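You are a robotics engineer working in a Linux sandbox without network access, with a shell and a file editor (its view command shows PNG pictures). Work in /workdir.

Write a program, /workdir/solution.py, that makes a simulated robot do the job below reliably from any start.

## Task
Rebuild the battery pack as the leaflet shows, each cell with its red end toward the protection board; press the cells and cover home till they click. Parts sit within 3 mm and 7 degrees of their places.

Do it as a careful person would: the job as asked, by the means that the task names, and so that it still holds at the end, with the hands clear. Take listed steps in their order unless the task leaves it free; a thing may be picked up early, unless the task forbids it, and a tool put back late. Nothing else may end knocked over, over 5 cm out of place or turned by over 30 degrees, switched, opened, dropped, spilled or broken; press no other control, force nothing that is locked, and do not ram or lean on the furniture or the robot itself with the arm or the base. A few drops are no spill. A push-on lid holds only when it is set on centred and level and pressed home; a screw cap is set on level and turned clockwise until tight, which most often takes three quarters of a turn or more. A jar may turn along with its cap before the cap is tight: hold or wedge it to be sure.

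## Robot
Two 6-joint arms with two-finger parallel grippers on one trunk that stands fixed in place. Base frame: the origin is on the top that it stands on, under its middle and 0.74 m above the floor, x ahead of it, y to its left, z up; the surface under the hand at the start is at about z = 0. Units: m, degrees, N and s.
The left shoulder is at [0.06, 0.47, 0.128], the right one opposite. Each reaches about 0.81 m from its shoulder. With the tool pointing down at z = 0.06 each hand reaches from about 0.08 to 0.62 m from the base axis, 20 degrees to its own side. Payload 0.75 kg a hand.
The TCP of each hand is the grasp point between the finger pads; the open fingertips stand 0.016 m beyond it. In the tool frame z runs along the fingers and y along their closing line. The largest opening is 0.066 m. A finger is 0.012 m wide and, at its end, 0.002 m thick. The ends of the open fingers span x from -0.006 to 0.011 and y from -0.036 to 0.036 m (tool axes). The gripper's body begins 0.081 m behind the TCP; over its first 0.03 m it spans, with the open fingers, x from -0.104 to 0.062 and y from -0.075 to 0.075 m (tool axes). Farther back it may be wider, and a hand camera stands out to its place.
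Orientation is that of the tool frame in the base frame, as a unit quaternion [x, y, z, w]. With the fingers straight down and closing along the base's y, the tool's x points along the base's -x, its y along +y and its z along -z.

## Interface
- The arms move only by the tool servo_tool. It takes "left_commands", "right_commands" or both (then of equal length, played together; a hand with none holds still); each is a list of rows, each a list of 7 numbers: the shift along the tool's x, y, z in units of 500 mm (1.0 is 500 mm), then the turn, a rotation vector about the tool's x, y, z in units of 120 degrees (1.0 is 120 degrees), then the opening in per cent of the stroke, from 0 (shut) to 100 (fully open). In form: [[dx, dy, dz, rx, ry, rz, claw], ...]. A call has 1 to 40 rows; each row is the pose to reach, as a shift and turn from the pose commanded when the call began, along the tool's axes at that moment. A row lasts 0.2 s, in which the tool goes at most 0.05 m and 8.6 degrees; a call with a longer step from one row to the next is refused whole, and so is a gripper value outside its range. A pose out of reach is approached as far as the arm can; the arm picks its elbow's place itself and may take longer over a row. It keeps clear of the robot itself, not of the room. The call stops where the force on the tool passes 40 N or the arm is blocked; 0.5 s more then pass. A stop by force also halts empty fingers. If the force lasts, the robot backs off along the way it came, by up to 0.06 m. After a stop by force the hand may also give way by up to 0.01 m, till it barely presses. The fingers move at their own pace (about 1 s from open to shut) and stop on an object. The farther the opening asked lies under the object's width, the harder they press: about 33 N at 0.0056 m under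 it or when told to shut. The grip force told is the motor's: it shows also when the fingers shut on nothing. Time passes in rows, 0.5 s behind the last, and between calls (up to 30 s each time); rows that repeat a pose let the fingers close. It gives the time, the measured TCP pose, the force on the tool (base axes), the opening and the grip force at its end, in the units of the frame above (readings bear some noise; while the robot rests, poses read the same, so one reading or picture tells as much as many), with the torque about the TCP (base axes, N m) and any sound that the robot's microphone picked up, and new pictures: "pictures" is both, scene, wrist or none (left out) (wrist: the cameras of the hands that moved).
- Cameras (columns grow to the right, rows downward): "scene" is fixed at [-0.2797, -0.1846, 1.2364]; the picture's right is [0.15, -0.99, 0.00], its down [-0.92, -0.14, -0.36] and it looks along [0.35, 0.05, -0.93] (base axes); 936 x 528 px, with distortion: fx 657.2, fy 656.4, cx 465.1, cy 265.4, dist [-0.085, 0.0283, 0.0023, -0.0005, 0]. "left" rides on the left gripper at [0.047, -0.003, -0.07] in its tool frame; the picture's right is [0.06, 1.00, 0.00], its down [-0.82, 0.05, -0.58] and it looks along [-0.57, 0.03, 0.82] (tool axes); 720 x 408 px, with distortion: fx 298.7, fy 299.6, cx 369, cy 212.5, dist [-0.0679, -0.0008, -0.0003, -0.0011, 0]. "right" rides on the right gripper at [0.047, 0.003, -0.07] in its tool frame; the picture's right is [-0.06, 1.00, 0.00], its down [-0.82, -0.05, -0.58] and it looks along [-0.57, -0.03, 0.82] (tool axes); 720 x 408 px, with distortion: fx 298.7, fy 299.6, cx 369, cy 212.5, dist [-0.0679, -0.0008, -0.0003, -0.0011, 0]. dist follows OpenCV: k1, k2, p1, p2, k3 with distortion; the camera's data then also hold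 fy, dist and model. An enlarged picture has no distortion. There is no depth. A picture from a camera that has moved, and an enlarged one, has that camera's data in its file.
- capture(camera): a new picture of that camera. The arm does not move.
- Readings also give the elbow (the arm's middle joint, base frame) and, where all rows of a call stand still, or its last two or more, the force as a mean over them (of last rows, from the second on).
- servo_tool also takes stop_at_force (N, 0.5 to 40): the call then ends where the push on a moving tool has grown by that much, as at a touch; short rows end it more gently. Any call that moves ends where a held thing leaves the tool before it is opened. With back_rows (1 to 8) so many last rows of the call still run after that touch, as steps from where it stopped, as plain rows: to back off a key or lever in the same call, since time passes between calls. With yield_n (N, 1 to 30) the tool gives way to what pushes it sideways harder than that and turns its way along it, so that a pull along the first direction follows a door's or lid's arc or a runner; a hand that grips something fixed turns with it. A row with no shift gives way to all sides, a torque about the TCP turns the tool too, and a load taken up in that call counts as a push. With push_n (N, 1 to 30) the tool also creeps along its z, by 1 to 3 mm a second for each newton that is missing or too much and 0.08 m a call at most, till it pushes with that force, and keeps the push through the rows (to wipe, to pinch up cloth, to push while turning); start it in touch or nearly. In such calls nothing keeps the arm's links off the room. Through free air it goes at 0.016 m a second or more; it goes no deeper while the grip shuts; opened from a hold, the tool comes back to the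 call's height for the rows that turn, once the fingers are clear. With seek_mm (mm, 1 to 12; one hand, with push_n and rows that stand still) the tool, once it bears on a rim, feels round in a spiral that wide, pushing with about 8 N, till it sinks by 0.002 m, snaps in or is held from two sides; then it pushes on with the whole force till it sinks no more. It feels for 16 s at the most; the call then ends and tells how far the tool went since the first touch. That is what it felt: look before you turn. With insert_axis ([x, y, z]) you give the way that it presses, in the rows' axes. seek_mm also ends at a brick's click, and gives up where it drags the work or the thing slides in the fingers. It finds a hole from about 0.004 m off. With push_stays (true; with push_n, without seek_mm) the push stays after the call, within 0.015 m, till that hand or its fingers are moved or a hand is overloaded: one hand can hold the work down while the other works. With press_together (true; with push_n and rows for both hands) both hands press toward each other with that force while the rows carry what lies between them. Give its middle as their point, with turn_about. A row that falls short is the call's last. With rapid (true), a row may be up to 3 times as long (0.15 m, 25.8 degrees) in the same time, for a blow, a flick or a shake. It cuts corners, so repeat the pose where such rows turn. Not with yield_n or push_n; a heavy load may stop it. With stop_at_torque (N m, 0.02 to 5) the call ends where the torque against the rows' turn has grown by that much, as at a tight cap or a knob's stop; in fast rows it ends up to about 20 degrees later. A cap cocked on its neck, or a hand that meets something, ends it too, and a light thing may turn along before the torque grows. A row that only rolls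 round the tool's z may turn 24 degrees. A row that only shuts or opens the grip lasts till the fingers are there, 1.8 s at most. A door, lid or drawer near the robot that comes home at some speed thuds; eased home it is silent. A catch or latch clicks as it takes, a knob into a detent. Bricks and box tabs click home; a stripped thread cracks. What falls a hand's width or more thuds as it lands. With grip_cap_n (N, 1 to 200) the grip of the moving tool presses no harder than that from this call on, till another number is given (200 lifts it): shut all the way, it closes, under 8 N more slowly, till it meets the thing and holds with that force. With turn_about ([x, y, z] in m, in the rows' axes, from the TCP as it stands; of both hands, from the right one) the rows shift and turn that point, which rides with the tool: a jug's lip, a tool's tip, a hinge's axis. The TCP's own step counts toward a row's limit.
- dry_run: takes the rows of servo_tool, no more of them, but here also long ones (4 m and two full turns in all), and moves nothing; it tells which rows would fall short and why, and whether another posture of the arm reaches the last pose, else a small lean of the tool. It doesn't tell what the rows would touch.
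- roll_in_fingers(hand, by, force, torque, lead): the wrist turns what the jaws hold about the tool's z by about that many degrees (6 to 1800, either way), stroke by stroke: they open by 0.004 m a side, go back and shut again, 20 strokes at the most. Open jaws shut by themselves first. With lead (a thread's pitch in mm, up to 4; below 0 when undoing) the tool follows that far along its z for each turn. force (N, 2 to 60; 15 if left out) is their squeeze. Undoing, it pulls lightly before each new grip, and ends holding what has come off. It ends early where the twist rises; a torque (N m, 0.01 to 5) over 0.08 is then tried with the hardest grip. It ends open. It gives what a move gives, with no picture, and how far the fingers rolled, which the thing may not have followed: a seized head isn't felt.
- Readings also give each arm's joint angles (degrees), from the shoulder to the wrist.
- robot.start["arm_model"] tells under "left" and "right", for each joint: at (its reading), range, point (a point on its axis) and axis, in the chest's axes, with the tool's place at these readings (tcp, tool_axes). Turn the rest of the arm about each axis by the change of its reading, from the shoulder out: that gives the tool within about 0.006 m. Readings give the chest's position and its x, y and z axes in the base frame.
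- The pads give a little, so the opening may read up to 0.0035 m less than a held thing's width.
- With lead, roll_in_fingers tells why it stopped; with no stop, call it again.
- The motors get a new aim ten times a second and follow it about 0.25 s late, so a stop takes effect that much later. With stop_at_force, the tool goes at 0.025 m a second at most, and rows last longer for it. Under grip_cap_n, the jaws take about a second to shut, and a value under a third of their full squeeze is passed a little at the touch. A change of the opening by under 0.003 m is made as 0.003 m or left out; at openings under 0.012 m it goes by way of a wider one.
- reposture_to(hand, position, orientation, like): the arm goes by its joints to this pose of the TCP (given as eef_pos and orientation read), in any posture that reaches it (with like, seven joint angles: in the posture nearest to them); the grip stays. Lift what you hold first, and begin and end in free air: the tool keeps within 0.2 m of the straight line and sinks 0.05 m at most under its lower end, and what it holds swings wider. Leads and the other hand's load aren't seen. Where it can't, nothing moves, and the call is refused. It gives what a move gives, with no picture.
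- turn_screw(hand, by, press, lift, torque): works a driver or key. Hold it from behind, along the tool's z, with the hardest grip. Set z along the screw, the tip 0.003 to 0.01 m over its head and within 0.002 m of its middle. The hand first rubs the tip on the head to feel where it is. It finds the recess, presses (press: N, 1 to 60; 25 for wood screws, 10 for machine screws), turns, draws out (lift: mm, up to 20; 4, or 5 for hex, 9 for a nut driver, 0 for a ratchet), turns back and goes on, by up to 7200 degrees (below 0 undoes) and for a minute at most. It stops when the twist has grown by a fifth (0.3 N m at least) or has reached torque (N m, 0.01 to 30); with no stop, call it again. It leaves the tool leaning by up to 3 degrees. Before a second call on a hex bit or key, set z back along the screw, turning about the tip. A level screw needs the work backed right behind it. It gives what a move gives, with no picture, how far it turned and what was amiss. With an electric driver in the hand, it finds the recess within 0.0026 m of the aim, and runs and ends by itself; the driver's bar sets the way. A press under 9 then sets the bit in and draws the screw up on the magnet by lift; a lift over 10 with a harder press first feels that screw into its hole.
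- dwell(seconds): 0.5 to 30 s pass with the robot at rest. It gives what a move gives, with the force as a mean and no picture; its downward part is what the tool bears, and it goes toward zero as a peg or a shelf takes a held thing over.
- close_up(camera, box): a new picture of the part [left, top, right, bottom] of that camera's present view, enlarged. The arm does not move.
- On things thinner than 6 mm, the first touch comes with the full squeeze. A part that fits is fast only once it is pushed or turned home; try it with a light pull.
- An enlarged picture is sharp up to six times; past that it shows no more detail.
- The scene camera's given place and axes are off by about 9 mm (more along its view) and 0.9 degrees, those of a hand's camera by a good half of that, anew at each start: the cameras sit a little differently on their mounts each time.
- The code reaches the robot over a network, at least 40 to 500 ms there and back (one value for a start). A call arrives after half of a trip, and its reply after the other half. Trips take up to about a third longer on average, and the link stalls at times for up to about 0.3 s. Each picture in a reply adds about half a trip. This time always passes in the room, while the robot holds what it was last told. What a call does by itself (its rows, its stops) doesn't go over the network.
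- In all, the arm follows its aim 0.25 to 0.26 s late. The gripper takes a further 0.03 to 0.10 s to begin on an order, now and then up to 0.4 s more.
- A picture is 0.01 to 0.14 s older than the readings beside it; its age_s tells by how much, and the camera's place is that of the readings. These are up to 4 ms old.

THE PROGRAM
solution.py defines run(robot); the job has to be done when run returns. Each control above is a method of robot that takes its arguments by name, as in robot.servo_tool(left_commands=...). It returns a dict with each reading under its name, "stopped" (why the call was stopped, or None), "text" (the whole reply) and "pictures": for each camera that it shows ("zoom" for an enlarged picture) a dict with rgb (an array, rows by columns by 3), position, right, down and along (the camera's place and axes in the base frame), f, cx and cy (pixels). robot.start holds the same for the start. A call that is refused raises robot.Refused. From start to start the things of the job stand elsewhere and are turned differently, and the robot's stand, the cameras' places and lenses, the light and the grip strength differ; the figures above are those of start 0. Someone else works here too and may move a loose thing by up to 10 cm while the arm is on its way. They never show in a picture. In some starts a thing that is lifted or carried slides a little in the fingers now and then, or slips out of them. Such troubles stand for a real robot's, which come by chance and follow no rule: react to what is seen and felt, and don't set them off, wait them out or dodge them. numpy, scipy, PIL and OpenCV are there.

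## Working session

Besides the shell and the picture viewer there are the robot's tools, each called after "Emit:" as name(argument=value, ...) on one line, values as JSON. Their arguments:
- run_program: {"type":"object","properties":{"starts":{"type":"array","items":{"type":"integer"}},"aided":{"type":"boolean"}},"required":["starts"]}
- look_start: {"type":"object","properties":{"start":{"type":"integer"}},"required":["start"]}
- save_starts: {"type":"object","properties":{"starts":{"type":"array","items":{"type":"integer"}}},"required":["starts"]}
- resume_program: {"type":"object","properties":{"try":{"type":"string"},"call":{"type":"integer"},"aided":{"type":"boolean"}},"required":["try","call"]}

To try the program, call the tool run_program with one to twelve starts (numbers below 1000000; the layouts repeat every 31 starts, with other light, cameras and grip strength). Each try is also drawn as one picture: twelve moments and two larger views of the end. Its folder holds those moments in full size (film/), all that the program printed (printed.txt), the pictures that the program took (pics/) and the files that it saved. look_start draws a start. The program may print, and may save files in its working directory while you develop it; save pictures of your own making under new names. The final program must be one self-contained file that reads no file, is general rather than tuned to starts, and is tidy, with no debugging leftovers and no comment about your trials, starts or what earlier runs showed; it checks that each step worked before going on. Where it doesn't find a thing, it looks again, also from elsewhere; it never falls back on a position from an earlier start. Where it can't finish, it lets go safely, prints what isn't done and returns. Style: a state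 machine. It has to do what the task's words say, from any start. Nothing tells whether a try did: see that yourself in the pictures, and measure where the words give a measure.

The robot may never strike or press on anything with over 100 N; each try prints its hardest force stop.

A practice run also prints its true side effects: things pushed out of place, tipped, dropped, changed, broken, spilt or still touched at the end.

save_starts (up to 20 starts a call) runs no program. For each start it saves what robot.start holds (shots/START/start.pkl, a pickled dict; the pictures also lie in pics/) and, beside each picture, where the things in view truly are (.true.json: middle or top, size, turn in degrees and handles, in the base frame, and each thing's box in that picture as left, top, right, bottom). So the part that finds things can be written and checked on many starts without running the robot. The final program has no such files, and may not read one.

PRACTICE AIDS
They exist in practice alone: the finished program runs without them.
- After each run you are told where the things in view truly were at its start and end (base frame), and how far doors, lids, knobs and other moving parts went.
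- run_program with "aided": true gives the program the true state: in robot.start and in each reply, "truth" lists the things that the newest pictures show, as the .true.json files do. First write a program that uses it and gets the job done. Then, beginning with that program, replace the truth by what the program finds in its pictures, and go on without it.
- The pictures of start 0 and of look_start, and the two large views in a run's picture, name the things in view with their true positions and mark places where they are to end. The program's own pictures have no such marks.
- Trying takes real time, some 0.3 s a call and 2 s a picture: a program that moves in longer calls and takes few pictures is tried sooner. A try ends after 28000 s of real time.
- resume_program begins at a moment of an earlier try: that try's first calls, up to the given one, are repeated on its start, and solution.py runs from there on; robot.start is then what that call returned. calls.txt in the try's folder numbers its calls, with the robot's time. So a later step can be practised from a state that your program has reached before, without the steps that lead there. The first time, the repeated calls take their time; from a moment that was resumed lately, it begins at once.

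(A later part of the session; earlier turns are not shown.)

View /workdir/dev/ev2.png

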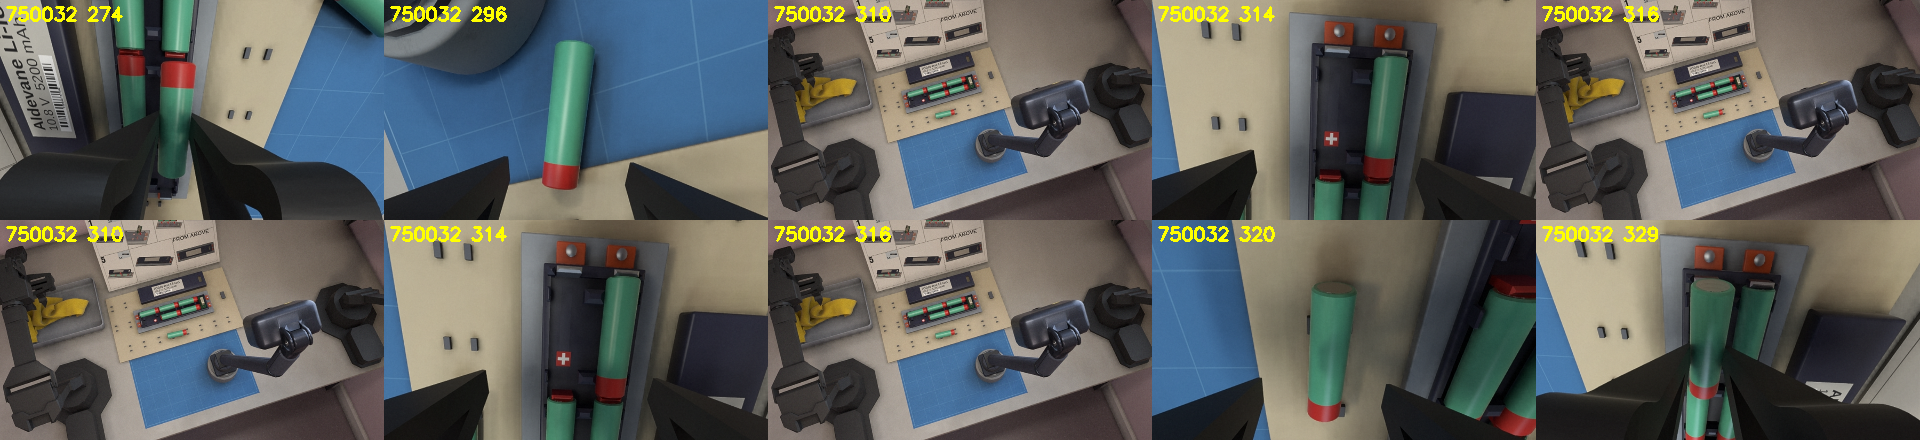

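View /workdir/dev/all750042.png

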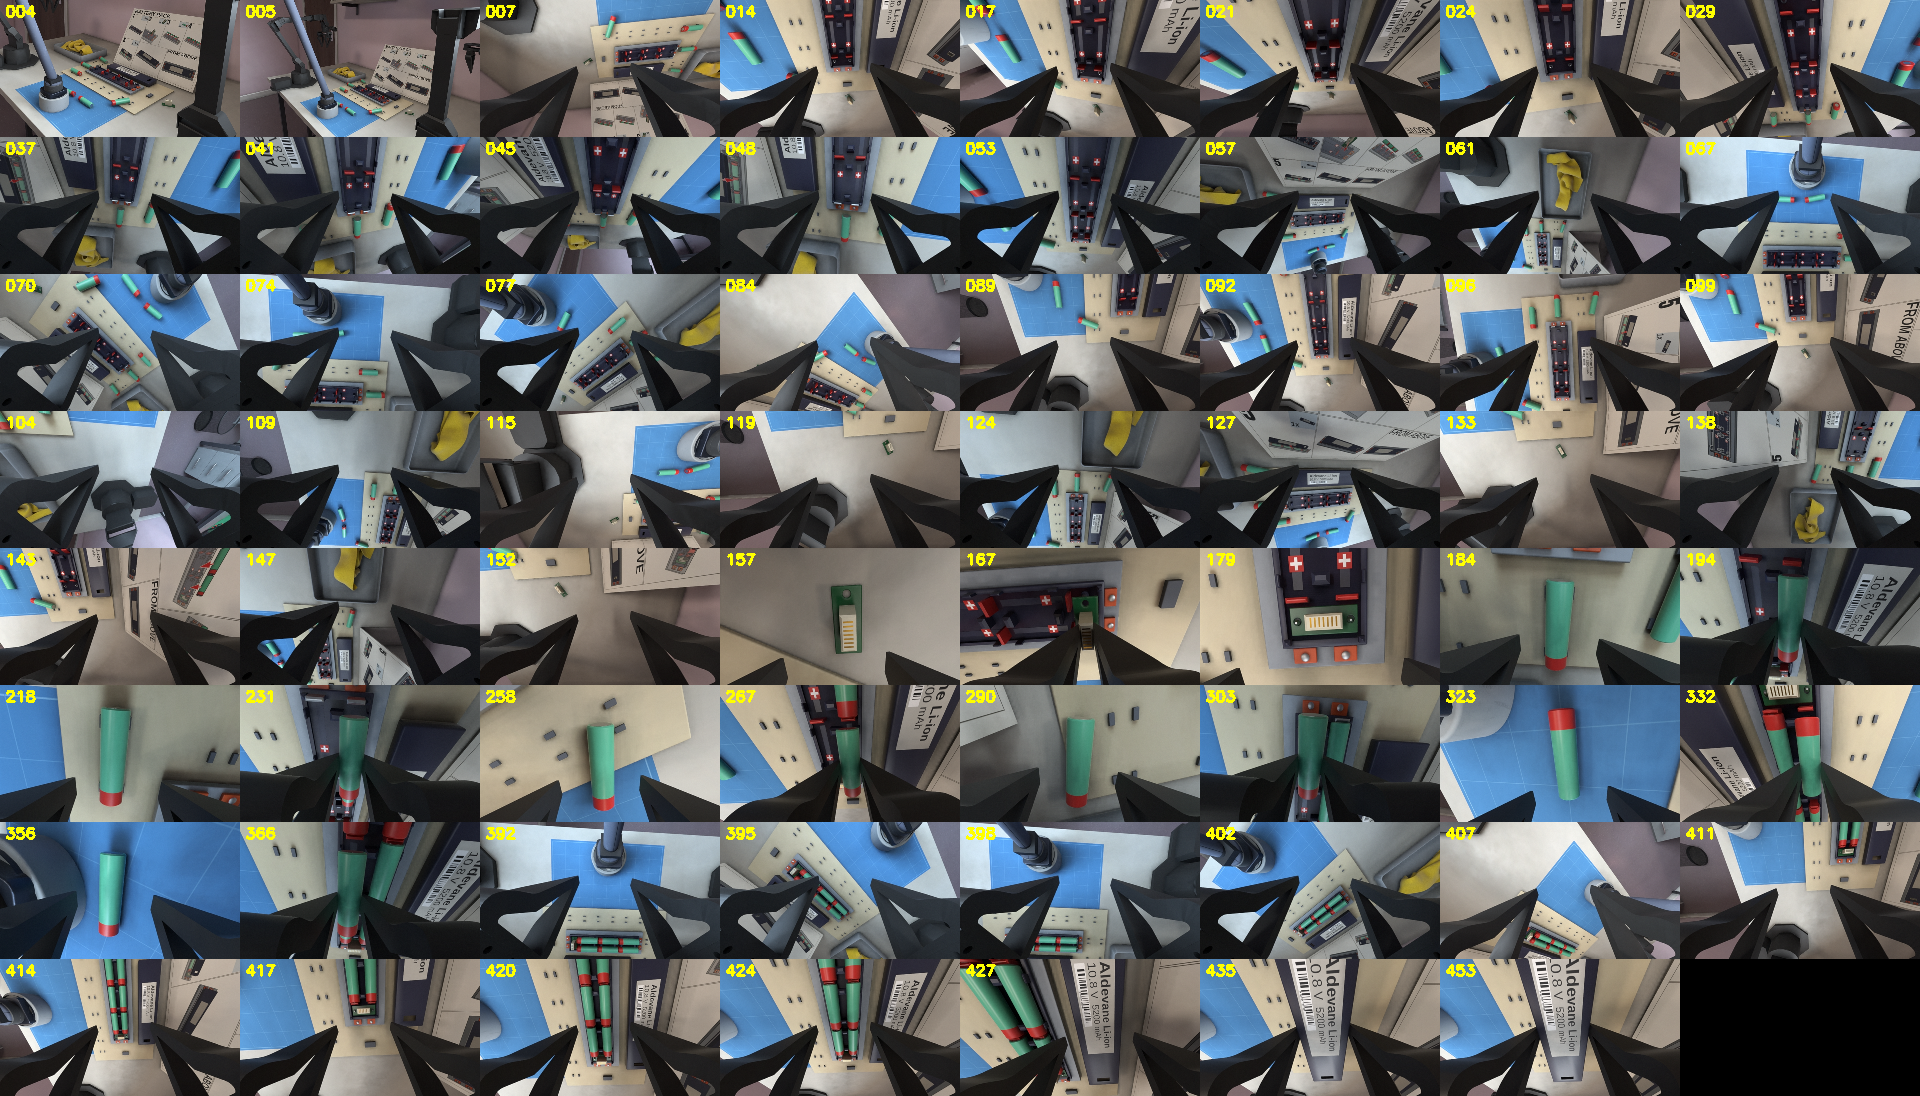

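View /workdir/dev/all750015.png

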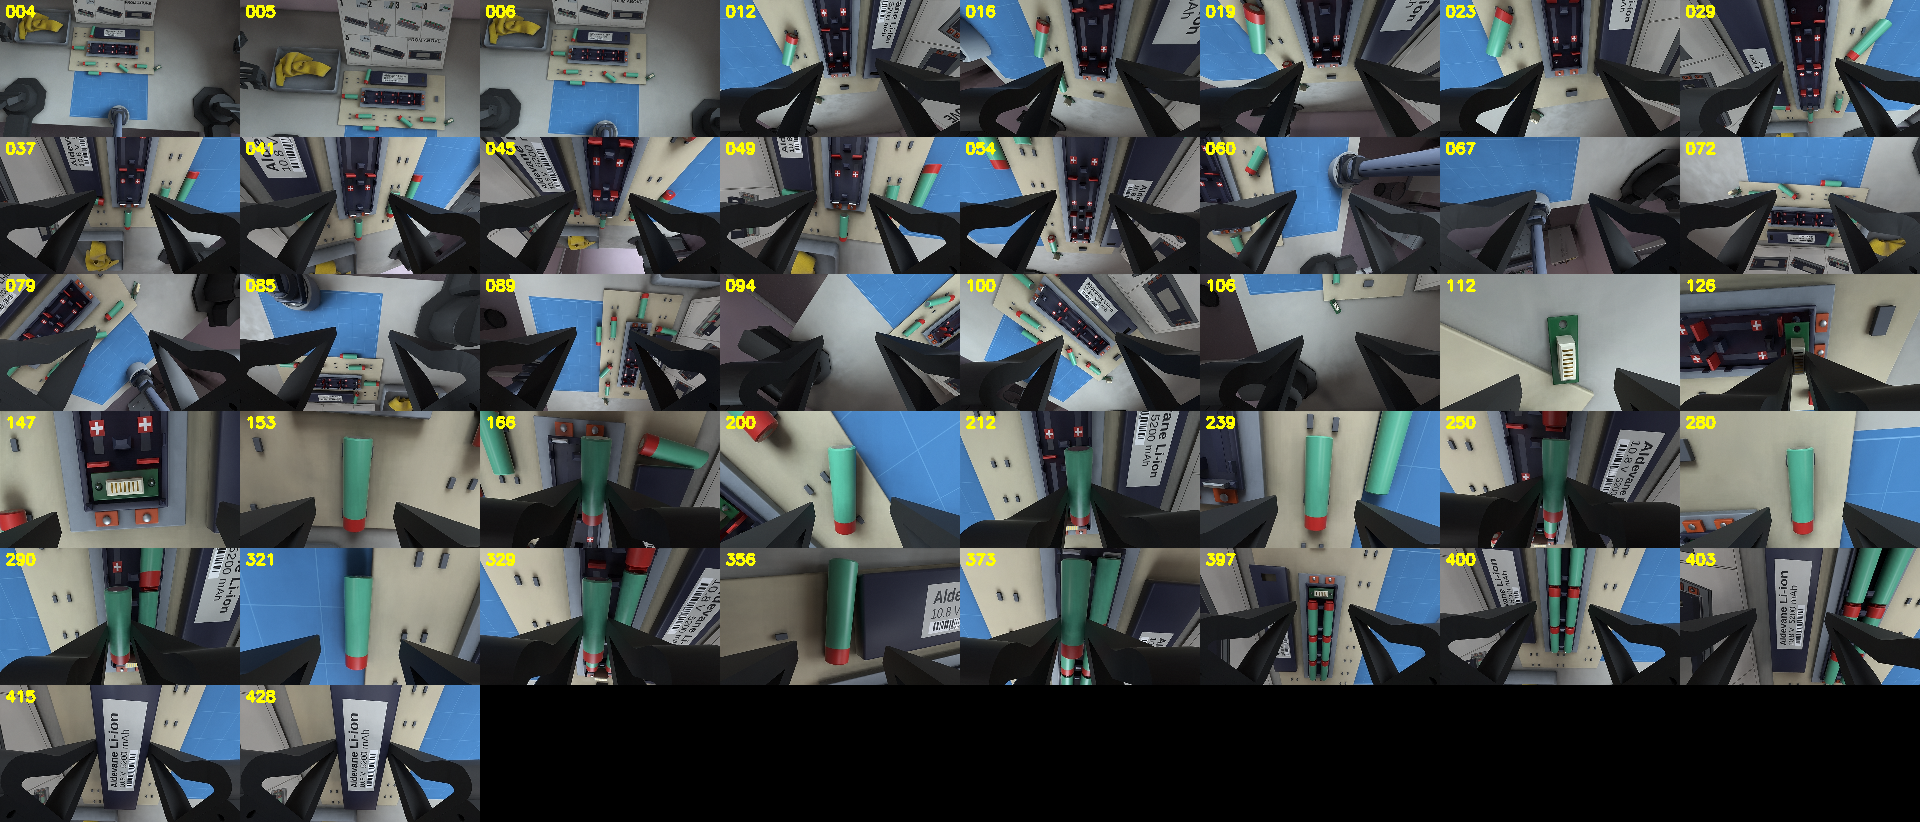

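```bash
cd /workdir && python - <<'E'
import cv2, numpy as np, glob, os, json
t=[]
for d in sorted(glob.glob("runs/05[456]_start*")):
    fs=sorted(glob.glob(d+"/pics/*_zoom.png"))[-3:]
    im=np.hstack([cv2.resize(cv2.imread(f),(160,91)) for f in fs]); cv2.putText(im,d[-6:],(5,16),0,0.5,(0,255,255),2); t.append(im)
t.append(np.zeros_like(t[0]))
cv2.imwrite("dev/last3.png",np.vstack([np.hstack(t[i:i+4]) for i in range(0,32,4)]))
E
for d in runs/05[456]_start*; do cmp -s $d/solution.py solution.py || echo "differs $d"; done; echo compared
grep -nE "pickle|open\(|imwrite|imread|truth|TODO|debug|start [0-9]|run [0-9]" solution.py; grep -n "print(" solution.py; python -m pyflakes solution.py; awk 'length>120' solution.py | wc -l
```

```text
compared
1811:        print(f"Stopped because {self.trouble}. Not done: {', '.join(left)}." if left else "The pack is assembled.")
0
python3.13: No module named pyflakes
```

View /workdir/dev/last3.png

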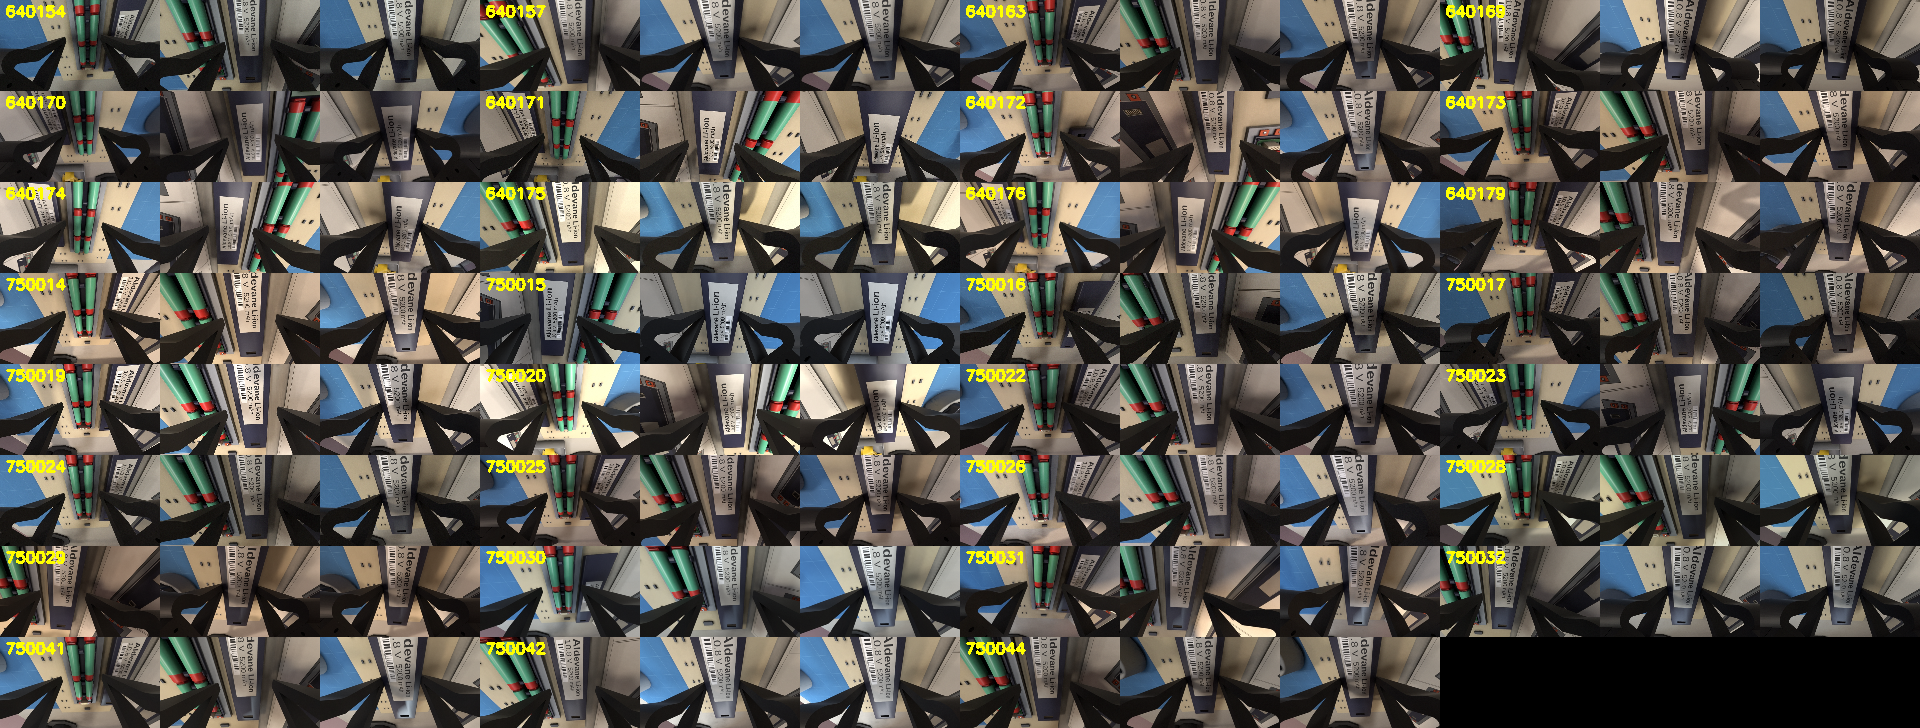

